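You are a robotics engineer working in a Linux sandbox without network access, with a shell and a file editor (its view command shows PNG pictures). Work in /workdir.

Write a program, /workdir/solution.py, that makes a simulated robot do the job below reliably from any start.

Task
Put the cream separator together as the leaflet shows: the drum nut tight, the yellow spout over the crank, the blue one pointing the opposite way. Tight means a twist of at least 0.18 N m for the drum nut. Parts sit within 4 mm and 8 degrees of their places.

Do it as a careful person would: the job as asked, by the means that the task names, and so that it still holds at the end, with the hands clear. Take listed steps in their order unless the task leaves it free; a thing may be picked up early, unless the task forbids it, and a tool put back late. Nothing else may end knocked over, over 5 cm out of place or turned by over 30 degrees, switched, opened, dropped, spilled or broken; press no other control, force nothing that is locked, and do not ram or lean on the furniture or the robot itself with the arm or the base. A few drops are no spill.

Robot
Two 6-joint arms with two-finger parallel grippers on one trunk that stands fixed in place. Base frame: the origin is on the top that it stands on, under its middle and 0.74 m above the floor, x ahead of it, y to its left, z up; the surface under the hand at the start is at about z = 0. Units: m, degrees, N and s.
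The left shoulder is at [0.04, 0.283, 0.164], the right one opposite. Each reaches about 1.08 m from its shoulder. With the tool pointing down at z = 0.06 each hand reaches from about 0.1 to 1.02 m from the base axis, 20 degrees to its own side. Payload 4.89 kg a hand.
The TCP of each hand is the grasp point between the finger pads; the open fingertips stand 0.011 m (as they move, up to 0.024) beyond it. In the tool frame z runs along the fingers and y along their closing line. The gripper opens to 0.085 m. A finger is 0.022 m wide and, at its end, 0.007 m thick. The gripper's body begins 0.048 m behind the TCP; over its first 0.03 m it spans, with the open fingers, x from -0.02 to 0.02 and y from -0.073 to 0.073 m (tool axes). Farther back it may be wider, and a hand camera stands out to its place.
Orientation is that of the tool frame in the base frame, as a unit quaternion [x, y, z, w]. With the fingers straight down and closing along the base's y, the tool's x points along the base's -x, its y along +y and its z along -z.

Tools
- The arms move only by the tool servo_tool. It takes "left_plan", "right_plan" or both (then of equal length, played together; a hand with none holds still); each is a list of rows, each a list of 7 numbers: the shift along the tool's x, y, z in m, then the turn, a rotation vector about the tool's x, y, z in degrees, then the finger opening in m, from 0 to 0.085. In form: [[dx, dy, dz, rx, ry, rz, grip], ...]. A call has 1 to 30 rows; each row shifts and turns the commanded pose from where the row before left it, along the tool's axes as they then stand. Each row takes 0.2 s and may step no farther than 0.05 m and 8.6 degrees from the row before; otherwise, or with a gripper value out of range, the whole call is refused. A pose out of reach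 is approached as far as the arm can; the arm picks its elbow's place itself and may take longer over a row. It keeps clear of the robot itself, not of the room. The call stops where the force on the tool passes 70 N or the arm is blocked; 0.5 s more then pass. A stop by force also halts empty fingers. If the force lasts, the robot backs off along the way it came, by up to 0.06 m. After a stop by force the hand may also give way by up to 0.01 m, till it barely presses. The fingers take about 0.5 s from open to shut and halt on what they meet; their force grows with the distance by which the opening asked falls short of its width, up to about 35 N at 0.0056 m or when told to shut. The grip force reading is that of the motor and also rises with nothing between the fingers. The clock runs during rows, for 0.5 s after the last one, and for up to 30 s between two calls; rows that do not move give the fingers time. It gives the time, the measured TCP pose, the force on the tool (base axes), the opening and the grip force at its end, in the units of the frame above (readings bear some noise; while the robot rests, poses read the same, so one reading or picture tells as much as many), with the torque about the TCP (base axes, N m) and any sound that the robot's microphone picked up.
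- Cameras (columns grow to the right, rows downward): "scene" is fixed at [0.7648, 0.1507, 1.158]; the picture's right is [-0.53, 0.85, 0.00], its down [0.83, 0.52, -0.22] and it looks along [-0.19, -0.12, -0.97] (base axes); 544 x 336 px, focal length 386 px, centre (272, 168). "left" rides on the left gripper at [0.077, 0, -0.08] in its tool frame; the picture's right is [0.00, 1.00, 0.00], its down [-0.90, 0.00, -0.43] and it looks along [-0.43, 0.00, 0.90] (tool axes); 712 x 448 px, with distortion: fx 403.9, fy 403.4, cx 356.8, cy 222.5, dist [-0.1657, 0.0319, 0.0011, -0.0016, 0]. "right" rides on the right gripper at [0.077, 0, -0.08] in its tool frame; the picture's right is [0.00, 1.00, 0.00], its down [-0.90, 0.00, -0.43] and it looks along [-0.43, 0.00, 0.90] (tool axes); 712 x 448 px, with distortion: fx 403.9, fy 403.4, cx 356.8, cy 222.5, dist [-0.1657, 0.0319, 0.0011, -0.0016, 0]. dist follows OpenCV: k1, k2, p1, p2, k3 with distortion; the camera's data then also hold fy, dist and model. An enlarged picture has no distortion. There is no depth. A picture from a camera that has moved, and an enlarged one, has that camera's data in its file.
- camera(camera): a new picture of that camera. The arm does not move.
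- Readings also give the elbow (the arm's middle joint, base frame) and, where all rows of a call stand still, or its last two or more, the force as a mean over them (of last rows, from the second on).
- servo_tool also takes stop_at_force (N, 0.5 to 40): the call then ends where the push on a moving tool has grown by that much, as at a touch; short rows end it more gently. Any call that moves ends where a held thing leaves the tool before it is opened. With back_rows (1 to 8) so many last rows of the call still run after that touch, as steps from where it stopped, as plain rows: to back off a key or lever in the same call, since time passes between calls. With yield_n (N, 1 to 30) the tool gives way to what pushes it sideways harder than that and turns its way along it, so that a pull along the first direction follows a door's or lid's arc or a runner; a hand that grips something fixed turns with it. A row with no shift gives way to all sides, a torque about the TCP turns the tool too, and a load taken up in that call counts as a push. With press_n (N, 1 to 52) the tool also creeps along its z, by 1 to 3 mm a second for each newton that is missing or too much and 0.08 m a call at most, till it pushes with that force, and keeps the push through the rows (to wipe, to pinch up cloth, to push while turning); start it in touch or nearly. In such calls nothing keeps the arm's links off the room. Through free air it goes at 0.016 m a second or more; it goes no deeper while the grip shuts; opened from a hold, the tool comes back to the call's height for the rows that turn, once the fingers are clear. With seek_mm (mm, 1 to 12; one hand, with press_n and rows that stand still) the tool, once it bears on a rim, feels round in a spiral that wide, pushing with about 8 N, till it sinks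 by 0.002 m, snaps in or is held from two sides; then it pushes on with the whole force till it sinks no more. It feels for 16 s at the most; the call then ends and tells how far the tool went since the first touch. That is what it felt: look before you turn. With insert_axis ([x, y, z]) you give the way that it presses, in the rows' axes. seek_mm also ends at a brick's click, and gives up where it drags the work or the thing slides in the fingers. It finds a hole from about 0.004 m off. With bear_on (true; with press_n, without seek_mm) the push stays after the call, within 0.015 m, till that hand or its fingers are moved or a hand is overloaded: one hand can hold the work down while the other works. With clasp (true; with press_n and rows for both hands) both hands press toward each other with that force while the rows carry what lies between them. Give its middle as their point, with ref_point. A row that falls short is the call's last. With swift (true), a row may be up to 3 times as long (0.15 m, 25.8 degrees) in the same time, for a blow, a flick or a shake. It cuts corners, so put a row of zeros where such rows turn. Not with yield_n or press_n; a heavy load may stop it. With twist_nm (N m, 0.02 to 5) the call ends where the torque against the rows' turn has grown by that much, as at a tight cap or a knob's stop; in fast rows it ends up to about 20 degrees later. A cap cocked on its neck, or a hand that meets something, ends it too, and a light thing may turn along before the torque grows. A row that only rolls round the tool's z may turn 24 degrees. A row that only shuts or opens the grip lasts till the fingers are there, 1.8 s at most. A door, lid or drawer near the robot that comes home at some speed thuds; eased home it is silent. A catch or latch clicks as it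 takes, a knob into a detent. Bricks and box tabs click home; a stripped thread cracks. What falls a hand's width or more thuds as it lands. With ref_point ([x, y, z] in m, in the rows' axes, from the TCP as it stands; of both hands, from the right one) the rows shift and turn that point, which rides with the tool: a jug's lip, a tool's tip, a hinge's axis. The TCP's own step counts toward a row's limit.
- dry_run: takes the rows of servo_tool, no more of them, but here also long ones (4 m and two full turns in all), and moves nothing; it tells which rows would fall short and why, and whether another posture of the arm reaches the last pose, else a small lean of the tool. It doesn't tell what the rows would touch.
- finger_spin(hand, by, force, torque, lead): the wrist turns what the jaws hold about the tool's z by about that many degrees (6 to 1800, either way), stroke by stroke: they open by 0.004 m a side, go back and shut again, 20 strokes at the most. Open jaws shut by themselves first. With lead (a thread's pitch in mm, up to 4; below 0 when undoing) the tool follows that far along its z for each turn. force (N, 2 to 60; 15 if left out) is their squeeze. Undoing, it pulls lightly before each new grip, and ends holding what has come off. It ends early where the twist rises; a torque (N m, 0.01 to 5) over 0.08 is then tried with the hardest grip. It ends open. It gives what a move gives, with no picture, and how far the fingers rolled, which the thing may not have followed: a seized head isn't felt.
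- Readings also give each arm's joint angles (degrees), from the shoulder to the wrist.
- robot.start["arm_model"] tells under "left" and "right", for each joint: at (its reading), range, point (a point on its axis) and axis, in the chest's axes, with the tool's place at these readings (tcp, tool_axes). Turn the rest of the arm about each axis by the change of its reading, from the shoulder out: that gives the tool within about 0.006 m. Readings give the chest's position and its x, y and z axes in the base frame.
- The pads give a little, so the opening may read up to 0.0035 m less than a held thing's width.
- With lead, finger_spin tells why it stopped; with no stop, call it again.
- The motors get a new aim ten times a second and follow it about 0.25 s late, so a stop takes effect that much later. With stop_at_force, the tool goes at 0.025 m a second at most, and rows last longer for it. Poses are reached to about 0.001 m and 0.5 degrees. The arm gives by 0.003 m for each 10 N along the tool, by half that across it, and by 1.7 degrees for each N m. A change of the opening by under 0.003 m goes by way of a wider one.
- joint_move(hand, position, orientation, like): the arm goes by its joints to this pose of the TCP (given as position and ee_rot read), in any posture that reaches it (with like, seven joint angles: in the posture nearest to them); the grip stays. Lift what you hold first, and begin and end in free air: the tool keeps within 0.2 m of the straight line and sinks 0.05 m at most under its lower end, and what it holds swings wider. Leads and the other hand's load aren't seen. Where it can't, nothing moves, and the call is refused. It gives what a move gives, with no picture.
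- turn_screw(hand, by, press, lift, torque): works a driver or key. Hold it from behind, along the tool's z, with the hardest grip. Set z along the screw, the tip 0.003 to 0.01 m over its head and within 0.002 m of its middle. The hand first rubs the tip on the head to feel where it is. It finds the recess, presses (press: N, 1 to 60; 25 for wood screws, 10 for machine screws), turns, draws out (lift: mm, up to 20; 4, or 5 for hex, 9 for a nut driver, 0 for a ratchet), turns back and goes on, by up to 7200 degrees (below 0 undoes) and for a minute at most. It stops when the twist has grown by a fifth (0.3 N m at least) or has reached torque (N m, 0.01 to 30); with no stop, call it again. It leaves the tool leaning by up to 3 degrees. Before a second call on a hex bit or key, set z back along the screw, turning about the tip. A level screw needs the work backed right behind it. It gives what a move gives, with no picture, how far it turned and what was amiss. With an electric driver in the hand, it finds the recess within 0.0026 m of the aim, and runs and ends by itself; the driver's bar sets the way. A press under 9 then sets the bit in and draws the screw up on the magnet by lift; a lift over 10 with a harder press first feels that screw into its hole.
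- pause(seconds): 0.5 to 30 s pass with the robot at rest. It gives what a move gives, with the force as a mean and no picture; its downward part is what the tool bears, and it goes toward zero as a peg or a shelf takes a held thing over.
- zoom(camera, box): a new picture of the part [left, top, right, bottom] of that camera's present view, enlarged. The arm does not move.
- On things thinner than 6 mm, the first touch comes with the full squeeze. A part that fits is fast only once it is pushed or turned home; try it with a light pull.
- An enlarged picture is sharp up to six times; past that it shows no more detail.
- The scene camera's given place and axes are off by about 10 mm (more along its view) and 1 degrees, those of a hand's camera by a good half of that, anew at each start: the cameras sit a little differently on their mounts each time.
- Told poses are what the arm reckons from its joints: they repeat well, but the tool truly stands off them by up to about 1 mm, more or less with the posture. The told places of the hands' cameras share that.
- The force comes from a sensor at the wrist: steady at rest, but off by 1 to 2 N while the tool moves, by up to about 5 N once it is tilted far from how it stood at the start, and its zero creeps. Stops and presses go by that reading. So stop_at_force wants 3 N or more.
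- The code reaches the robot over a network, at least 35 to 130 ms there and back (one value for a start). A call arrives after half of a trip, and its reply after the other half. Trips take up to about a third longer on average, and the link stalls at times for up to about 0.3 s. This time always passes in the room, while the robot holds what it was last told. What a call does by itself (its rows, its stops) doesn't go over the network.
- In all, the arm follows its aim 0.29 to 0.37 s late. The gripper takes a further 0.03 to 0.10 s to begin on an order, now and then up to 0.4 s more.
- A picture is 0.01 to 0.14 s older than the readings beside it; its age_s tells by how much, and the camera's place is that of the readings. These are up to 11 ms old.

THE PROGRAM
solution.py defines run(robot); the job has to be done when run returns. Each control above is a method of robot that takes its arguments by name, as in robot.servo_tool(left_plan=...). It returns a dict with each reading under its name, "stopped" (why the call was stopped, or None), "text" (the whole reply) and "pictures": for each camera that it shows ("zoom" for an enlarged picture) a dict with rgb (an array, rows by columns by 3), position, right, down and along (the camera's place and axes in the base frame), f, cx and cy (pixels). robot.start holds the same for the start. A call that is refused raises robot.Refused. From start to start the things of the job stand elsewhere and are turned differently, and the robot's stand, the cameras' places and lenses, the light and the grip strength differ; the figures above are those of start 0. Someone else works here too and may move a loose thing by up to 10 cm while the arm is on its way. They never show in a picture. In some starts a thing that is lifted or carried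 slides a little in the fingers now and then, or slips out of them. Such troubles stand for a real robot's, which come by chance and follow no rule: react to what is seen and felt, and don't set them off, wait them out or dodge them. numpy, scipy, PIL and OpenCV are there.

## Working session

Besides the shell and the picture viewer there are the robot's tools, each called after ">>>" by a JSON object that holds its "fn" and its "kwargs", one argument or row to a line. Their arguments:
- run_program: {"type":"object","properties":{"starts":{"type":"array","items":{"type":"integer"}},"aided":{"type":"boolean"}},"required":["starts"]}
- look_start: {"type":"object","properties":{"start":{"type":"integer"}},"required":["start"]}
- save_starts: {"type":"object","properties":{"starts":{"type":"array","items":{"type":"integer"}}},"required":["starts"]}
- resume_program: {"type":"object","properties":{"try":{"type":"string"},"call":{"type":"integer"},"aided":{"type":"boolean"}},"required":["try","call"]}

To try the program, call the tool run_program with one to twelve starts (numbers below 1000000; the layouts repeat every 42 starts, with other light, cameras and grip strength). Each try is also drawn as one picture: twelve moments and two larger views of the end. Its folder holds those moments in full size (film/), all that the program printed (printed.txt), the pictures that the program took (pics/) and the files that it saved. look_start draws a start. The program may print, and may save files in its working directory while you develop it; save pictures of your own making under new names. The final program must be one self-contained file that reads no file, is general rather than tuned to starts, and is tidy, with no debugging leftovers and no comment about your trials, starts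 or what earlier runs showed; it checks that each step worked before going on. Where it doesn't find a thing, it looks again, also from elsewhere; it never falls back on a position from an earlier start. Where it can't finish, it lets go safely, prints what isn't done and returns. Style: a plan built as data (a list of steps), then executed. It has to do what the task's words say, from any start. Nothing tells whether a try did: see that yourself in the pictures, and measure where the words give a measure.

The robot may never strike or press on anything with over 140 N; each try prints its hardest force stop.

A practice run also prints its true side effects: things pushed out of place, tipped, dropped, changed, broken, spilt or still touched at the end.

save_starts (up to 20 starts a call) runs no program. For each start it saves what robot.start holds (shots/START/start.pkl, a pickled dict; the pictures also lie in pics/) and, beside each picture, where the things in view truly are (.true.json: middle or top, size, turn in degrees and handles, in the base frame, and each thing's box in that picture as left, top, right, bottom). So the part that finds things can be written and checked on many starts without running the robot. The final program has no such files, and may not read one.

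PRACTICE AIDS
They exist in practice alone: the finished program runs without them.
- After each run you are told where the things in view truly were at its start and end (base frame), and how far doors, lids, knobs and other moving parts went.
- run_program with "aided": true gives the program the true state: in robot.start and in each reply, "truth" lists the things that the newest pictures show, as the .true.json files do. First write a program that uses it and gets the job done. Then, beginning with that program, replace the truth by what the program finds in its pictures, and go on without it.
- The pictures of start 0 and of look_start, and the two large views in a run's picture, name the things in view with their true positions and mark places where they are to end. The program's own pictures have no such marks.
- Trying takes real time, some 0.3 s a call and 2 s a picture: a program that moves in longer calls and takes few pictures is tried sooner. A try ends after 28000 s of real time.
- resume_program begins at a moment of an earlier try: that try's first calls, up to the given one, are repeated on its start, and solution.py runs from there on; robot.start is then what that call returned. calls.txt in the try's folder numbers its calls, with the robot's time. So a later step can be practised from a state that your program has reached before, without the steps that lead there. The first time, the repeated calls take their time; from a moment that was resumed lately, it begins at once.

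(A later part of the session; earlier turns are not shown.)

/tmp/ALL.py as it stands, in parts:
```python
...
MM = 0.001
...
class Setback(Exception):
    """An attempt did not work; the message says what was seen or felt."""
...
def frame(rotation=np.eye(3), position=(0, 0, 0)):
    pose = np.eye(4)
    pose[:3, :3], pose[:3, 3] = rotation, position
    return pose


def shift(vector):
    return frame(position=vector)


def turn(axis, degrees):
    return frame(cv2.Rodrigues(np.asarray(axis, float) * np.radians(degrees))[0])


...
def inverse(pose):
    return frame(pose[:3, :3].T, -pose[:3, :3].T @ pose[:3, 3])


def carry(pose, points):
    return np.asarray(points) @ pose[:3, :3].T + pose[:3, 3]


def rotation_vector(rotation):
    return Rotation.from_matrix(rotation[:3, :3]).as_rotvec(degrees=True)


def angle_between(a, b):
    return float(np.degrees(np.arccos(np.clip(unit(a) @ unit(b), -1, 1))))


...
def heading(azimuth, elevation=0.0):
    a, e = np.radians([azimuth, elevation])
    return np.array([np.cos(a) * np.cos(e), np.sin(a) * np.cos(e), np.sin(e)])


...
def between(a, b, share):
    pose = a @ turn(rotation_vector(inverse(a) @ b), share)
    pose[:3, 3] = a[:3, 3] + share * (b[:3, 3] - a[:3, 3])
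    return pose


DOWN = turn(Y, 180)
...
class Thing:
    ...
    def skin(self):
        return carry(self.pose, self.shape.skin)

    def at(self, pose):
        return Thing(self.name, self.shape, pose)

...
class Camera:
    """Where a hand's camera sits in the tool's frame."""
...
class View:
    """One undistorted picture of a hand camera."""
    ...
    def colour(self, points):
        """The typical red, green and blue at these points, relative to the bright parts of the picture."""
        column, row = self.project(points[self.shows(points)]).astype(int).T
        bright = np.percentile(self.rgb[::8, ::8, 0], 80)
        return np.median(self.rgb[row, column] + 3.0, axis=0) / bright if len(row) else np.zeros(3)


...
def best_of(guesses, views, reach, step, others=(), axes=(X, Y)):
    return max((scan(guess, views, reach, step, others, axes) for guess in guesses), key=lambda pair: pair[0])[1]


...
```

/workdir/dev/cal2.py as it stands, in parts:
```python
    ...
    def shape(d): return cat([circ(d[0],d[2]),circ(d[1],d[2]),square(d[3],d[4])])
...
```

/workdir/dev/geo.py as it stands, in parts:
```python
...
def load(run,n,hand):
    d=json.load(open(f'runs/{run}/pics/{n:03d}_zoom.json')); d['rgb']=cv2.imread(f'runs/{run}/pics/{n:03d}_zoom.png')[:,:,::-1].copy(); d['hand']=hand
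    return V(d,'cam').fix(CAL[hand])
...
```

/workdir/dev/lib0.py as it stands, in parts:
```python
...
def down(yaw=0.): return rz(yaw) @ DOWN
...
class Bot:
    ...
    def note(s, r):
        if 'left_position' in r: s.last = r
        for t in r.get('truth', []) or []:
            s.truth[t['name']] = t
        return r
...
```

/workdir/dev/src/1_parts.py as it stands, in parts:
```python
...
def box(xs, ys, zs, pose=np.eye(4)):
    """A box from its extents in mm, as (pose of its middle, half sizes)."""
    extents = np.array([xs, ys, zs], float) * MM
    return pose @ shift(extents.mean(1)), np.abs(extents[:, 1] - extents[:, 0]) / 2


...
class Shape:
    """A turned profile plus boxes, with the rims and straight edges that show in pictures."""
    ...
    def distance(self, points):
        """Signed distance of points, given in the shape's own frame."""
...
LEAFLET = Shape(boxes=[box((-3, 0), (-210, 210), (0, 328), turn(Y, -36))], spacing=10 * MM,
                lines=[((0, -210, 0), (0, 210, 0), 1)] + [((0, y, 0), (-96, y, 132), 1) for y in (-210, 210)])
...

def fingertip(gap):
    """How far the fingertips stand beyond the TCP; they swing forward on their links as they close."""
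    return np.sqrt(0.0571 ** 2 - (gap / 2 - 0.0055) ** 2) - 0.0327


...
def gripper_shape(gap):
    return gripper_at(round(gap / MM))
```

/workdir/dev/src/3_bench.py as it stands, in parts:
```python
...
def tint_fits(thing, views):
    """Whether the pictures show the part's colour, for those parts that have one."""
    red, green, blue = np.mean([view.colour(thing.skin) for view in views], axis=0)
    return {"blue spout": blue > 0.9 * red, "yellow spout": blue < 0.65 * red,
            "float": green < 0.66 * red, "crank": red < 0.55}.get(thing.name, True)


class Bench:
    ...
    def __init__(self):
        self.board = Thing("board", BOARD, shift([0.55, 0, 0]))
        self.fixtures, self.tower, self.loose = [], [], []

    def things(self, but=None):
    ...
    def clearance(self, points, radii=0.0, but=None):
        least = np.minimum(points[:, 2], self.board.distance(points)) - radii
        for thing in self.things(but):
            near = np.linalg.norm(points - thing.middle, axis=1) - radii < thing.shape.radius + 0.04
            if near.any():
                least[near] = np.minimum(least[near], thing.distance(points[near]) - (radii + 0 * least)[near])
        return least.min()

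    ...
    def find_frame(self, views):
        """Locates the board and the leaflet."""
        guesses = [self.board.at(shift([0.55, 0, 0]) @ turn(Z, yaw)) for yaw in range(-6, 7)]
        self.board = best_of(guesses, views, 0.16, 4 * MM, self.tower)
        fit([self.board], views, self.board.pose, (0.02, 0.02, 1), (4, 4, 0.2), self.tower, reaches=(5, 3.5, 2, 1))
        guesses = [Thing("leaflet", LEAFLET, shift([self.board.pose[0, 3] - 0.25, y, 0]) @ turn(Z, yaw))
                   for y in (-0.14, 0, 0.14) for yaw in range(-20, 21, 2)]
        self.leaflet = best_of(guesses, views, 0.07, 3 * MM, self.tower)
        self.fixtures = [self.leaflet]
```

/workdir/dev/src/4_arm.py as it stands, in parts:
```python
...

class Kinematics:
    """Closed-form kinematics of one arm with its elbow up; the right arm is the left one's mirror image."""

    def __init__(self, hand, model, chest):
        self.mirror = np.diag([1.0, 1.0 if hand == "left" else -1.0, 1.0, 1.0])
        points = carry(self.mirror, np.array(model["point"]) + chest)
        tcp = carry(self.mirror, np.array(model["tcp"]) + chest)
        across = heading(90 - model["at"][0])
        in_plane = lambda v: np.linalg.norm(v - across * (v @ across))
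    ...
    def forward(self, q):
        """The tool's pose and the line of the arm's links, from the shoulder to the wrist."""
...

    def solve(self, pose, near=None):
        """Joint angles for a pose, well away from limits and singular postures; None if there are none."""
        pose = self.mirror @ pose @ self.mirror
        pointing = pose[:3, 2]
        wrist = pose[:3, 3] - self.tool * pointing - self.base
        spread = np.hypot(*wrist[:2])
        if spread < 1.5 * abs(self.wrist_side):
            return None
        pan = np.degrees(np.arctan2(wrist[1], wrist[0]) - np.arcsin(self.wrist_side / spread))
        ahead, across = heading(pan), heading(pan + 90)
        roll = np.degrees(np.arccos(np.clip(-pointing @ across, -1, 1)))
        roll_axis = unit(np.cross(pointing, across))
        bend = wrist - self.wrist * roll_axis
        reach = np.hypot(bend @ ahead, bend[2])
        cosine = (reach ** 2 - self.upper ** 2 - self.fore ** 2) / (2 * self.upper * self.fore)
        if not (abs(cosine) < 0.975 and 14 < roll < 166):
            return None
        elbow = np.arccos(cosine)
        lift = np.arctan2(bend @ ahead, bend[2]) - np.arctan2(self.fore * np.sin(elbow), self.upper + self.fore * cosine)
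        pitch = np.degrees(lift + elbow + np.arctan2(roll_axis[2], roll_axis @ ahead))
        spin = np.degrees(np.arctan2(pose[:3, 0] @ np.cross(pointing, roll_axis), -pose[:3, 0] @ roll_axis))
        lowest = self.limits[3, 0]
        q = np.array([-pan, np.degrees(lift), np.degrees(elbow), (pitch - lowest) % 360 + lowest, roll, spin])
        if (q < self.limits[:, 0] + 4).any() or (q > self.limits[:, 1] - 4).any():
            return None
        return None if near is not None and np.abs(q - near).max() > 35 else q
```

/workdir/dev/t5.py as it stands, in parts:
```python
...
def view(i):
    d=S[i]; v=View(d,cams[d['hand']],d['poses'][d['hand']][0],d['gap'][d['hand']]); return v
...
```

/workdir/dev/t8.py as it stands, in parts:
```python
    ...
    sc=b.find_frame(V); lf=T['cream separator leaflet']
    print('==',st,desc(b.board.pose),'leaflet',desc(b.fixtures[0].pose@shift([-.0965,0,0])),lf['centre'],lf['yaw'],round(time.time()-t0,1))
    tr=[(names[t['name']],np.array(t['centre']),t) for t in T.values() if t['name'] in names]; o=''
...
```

```bash
cd /workdir; python3 - <<'E'
s=open('dev/src/4_arm.py').read().rstrip()+'\n'
s=s.replace("def solve(self, pose, near=None):","def solve(self, pose):").replace("""        if (q < self.limits[:, 0] + 4).any() or (q > self.limits[:, 1] - 4).any():
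            return None
        return None if near is not None and np.abs(q - near).max() > 35 else q
""","""        return q if ((q > self.limits[:, 0] + 4) & (q < self.limits[:, 1] - 4)).all() else None
""")
s+='''

def straight(a, b):
    return lambda share: between(a, b, share)


def paced(curve, pace=0.046, turn_pace=8.2):
    """Poses along a curve, no farther apart than the paces, with a gentle start and end."""
    ticks = np.linspace(0, 1, 25)
    poses = [curve(tick) for tick in ticks]
    steps = [inverse(a) @ b for a, b in zip(poses, poses[1:])]
    effort = np.cumsum([0] + [max(np.linalg.norm(step[:3, 3]) / pace, np.linalg.norm(rotation_vector(step)) / turn_pace)
                              for step in steps])
    if effort[-1] < 0.25:
        return poses[-1:]
    count = np.arange(1, int(effort[-1]) + 4)
    speed = np.minimum(np.minimum(count, count[::-1]), 3)
    return [curve(tick) for tick in np.interp(np.cumsum(speed) / speed.sum() * effort[-1], effort, ticks)]


def beads(corners, count=6):
    return np.vstack([np.linspace(a, b, count) for a, b in zip(corners, corners[1:])])


class Arm:
    """One arm with its gripper and camera. `load` is what it holds, posed in the tool's frame."""

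    def __init__(self, robot, hand, readings, bench):
        self.robot, self.hand, self.readings, self.bench = robot, hand, readings, bench
        self.side = 1 if hand == "left" else -1
        self.kinematics = Kinematics(hand, readings["arm_model"][hand], np.array(readings["chest position"]))
        self.lens, self.camera = readings["pictures"][hand], Camera()
        self.opening, self.load = WIDE_OPEN, None

    @property
    def pose(self):
        rotation = Rotation.from_quat(self.readings[f"{self.hand}_ee_rot"]).as_matrix()
        return frame(rotation, self.readings[f"{self.hand}_position"])

    @property
    def gap(self):
        return float(np.clip(self.readings[f"{self.hand}_finger_gap"], 0, WIDE_OPEN))

    def outline(self, gap, load):
        return np.vstack([gripper_shape(gap).skin, HOUSING.skin, *([load.skin] if load else [])])

    def room(self, pose, gap, load=None, but=None):
        """How far the hand, its load and the forearm stay from everything on the bench."""
        joints = self.kinematics.solve(pose)
        if joints is None or self.side * pose[1, 3] < -CROSS_OVER:
            return -1.0
        forearm = beads([*self.kinematics.forward(joints)[1][2:], carry(pose, -0.125 * Z)])
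        return min(self.bench.clearance(carry(pose, self.outline(gap, load)), but=but),
                   self.bench.clearance(forearm, FOREARM_RADIUS, but))

    def strain(self, pose):
        """How awkward a pose is: wrist turned far, tool leaning, across the middle, upper arm near the leaflet."""
        joints = self.kinematics.solve(pose)
        if joints is None or joints[1] > 52:
            return np.inf
        upper_arm = beads(self.kinematics.forward(joints)[1][:2], 20)
        brush = max(0.0, UPPER_ARM_RADIUS - self.bench.leaflet.distance(upper_arm).min())
        return (0.4 * (joints[5] / 120) ** 2 + 0.4 * (angle_between(pose[:3, 2], -Z) / 45) ** 2
                + max(0.0, -self.side * pose[1, 3]) / 0.2 + brush / 0.025)

    def call(self, control, **arguments):
        self.readings.update(getattr(self.robot, control)(**arguments))
        note("call", control, self.readings["stopped"], self.readings[f"{self.hand}_contact_force"]) if self.readings["stopped"] else 0  #DEV
        if self.load and self.gap < self.least_gap:
            name, self.load = self.load.name, None
            raise Setback(f"the {name} left the fingers")
        return self.readings["stopped"]

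    def follow(self, poses, **options):
        """Moves through the poses, one row each; gives the reason if it was stopped."""
        steps = [inverse(a) @ b for a, b in zip([self.pose, *poses], poses)]
        rows = [[*step[:3, 3].tolist(), *rotation_vector(step).tolist(), self.opening] for step in steps]
        for first in range(0, len(rows), 30):
            if stopped := self.call("servo_tool", **{f"{self.hand}_plan": rows[first:first + 30]}, **options):
                return stopped
        return None

    def run_along(self, curves, pace=0.046):
        poses = [pose for curve in curves for pose in paced(curve, pace)]
        if stopped := self.follow(poses + poses[-1:] * 2):
            raise Setback(f"the {self.hand} arm was stopped: {stopped}")

    def move(self, goal, pace=0.025):
        self.run_along([straight(self.pose, goal)], pace)

    def feel(self, goal, force=TOUCH, slow_at=()):
        """Goes straight toward a goal until it touches something, slowly at these distances (m) before it."""
        start, poses = self.pose, []
        left = length = max(np.linalg.norm(goal[:3, 3] - start[:3, 3]), 1e-6)
        while left > 0:
            left -= 1.5 * MM if any(-3 * MM < left - spot < 7 * MM for spot in slow_at) else 5 * MM
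            poses.append(between(start, goal, min(1.0, 1 - left / length)))
        return self.follow(poses + poses[-1:] * 2, stop_at_force=force)

    def swing(self, a, b):
        first, last = self.kinematics.solve(a), self.kinematics.solve(b)
        return None if first is None or last is None else lambda share: self.kinematics.forward(first + share * (last - first))[0]

    def route(self, goal, gap):
        """The lowest clear way to a goal: straight up, a swing of the joints, straight down."""
        start, outline = self.pose, self.outline(gap, self.load)
        far = np.linalg.norm((goal - start)[:2, 3]) > 0.05
        ends = min(self.room(pose, gap, self.load) for pose in (start, goal))
        clear = lambda curve, margin: all(self.room(pose, gap, self.load) > margin for pose in paced(curve, 0.02, 6))
        for level in np.arange(min(start[2, 3], goal[2, 3]), 0.6, 0.025):
            up, over = (shift(max(0.0, level - pose[2, 3]) * Z) @ pose for pose in (start, goal))
            swing = self.swing(up, over)
            if not swing or far and min(carry(pose, outline)[:, 2].min() for pose in (up, over)) < SWEEP_HEIGHT:
                continue
            if clear(swing, 0.022 if far else min(0.012, ends - 2 * MM)):
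                legs = [straight(start, up), swing, straight(over, goal)]
                if all(clear(leg, min(0.006, ends - 2 * MM)) for leg in legs[::2]):
                    return legs
        raise Setback(f"the {self.hand} arm has no clear way")

    def travel(self, goal, opening=None):
        legs = self.route(goal, self.gap if opening is None else max(self.gap, opening))
        self.opening = self.opening if opening is None else opening
        self.run_along(legs)

    def set_fingers(self, opening):
        self.opening = opening
        self.call("servo_tool", **{f"{self.hand}_plan": [[0, 0, 0, 0, 0, 0, opening]]})

    def grip(self, part, width):
        self.set_fingers(0.0)
        if abs(self.gap - width) > 3 * MM:
            raise Setback(f"the fingers closed to {self.gap / MM:.0f} mm on the {part.name}")
        self.load, self.least_gap = part.at(inverse(self.pose) @ part.pose), min(width / 2, 6 * MM)

    def let_go(self, opening):
        self.load = None
        self.set_fingers(opening)

    def snap(self, region):
        picture = self.robot.zoom(camera=self.hand, box=[int(edge) for edge in region])["pictures"]["zoom"]
        return View(picture, self.camera, self.pose[:3, 3], self.gap)

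    def look(self, points, margin):
        """An enlarged picture of these points and a margin around them."""
        size, (k1, k2) = np.array(self.lens["rgb"].shape[1::-1]), self.lens["dist"][:2]
        local = carry(inverse(self.pose @ self.camera.mount), points)
        depth = np.maximum(local[:, 2:], 0.03)
        rays = np.vstack([(local[:, :2] + sign * margin) / depth for sign in (-1, 1)])
        spread = (rays ** 2).sum(1, keepdims=True)
        pixels = rays * (1 + k1 * spread + k2 * spread ** 2) * self.lens["f"] + [self.lens["cx"], self.lens["cy"]]
        low, high = np.clip(pixels.min(0), 0, size), np.clip(pixels.max(0), 0, size)
        span = size * max(((high - low) / size).max(), 1 / 4)
        corner = np.clip((low + high - span) / 2, 0, size - span)
        return self.snap([*corner, *(corner + span)])

    def viewpoint(self, target, yaw, distance, slant):
        """The upright tool pose whose camera sees a target from a distance, slanting from the vertical."""
        pose = turn(Z, yaw) @ DOWN
        eye = target + distance * heading(yaw + 180, 90 - slant)
        return shift(eye - carry(pose, self.camera.mount[:3, 3])) @ pose
'''
s=s.replace('''class Kinematics:''','''WIDE_OPEN = 0.085
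TOUCH = 5.0
CROSS_OVER = 0.22
SWEEP_HEIGHT = 0.105
FOREARM_RADIUS, UPPER_ARM_RADIUS = 0.05, 0.06


class Kinematics:''')
open('dev/src/4_arm.py','w').write(s)
s=open('dev/src/1_parts.py').read()
s=s.replace('''

def fingertip(gap):''','''HOUSING = Shape(boxes=[box((66, 100), (-20, 20), (-115, -78)), box((-53, 66), (-25, 25), (-122, -80))])


def fingertip(gap):''')
open('dev/src/1_parts.py','w').write(s)
s=open('dev/src/3_bench.py').read()
s=s.replace('''    red, green, blue = np.mean([view.colour(thing.skin) for view in views], axis=0)
''','''    body = thing.shape.skin[np.hypot(*thing.shape.skin[:, :2].T) < 57 * MM]
    red, green, blue = np.mean([view.colour(carry(thing.pose, body)) for view in views], axis=0)
''')
s=s.replace('''        self.fixtures, self.tower, self.loose = [], [], []
''','''        self.leaflet = Thing("leaflet", LEAFLET)
        self.fixtures, self.tower, self.loose = [self.leaflet], [], []
''').replace('''        self.leaflet = best_of(guesses, views, 0.07, 3 * MM, self.tower)
        self.fixtures = [self.leaflet]
''','''        self.leaflet.pose = best_of(guesses, views, 0.07, 3 * MM, self.tower).pose
''').replace('guesses = [Thing("leaflet", LEAFLET, shift([self.board.pose[0, 3] - 0.25, y, 0]) @ turn(Z, yaw))','guesses = [self.leaflet.at(shift([self.board.pose[0, 3] - 0.25, y, 0]) @ turn(Z, yaw))')
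open('dev/src/3_bench.py','w').write(s)
E
sed -i 's/b.fixtures\[0\]/b.leaflet/' dev/t8.py; python3 dev/t8.py 3 4
```

```text
== 3 [576.7  50.   -0.2] tilt 0.0 yaw -0.8 leaflet [244.3  86.9   0. ] tilt 0.0 yaw 12.0 [0.244, 0.084, 0.133] 102.0 1.0
 | bowl 0.62 d7 t15/15 0 2.6s | blue spout 0.69 d0 t0/0 0 6.2s | yellow spout 0.75 d1 t1/0 0 7.0s | chamber 0.52 d1 t1/0 0 2.7s | hood 0.52 d1 t0/0 0 2.0s | drum base 0.56 d1 t0/0 0 1.2s | disc 0.62 d1 t1/0 0 1.4s | disc 0.62 d0 t1/0 0 1.4s | disc 0.55 d1 t0/0 0 1.5s | disc 0.54 d1 t0/0 0 1.6s | float 0.53 d1 t1/0 0 2.0s | crank 0.51 d1 t89/90 0 16.0s[0.26 0.21 0.16] | nut 0.46 d1 t1/0 0 1.6s
== 4 [565.3  -1.7  -0.1] tilt 0.0 yaw -0.7 leaflet [251.9 -54.4   0. ] tilt 0.0 yaw 2.0 [0.255, -0.044, 0.133] 89.0 0.7
 | bowl 0.82 d4 t12/12 0 2.0s | blue spout 0.76 d1 t0/0 0 5.4s | yellow spout 0.77 d1 t0/0 0 5.6s | chamber 0.67 d1 t0/0 0 2.9s | hood 0.70 d1 t0/0 0 2.0s | drum base 0.52 d1 t0/0 0 1.4s | disc 0.68 d1 t0/0 0 1.5s | disc 0.68 d1 t0/0 0 1.6s | disc 0.68 d1 t1/0 0 1.6s | disc 0.68 d1 t1/0 0 1.6s | float 0.58 d0 t0/0 0 2.1s | crank 0.58 d1 t89/90 0 18.2s[0.2  0.19 0.16] | nut 0.54 d0 t0/0 0 2.0s
```

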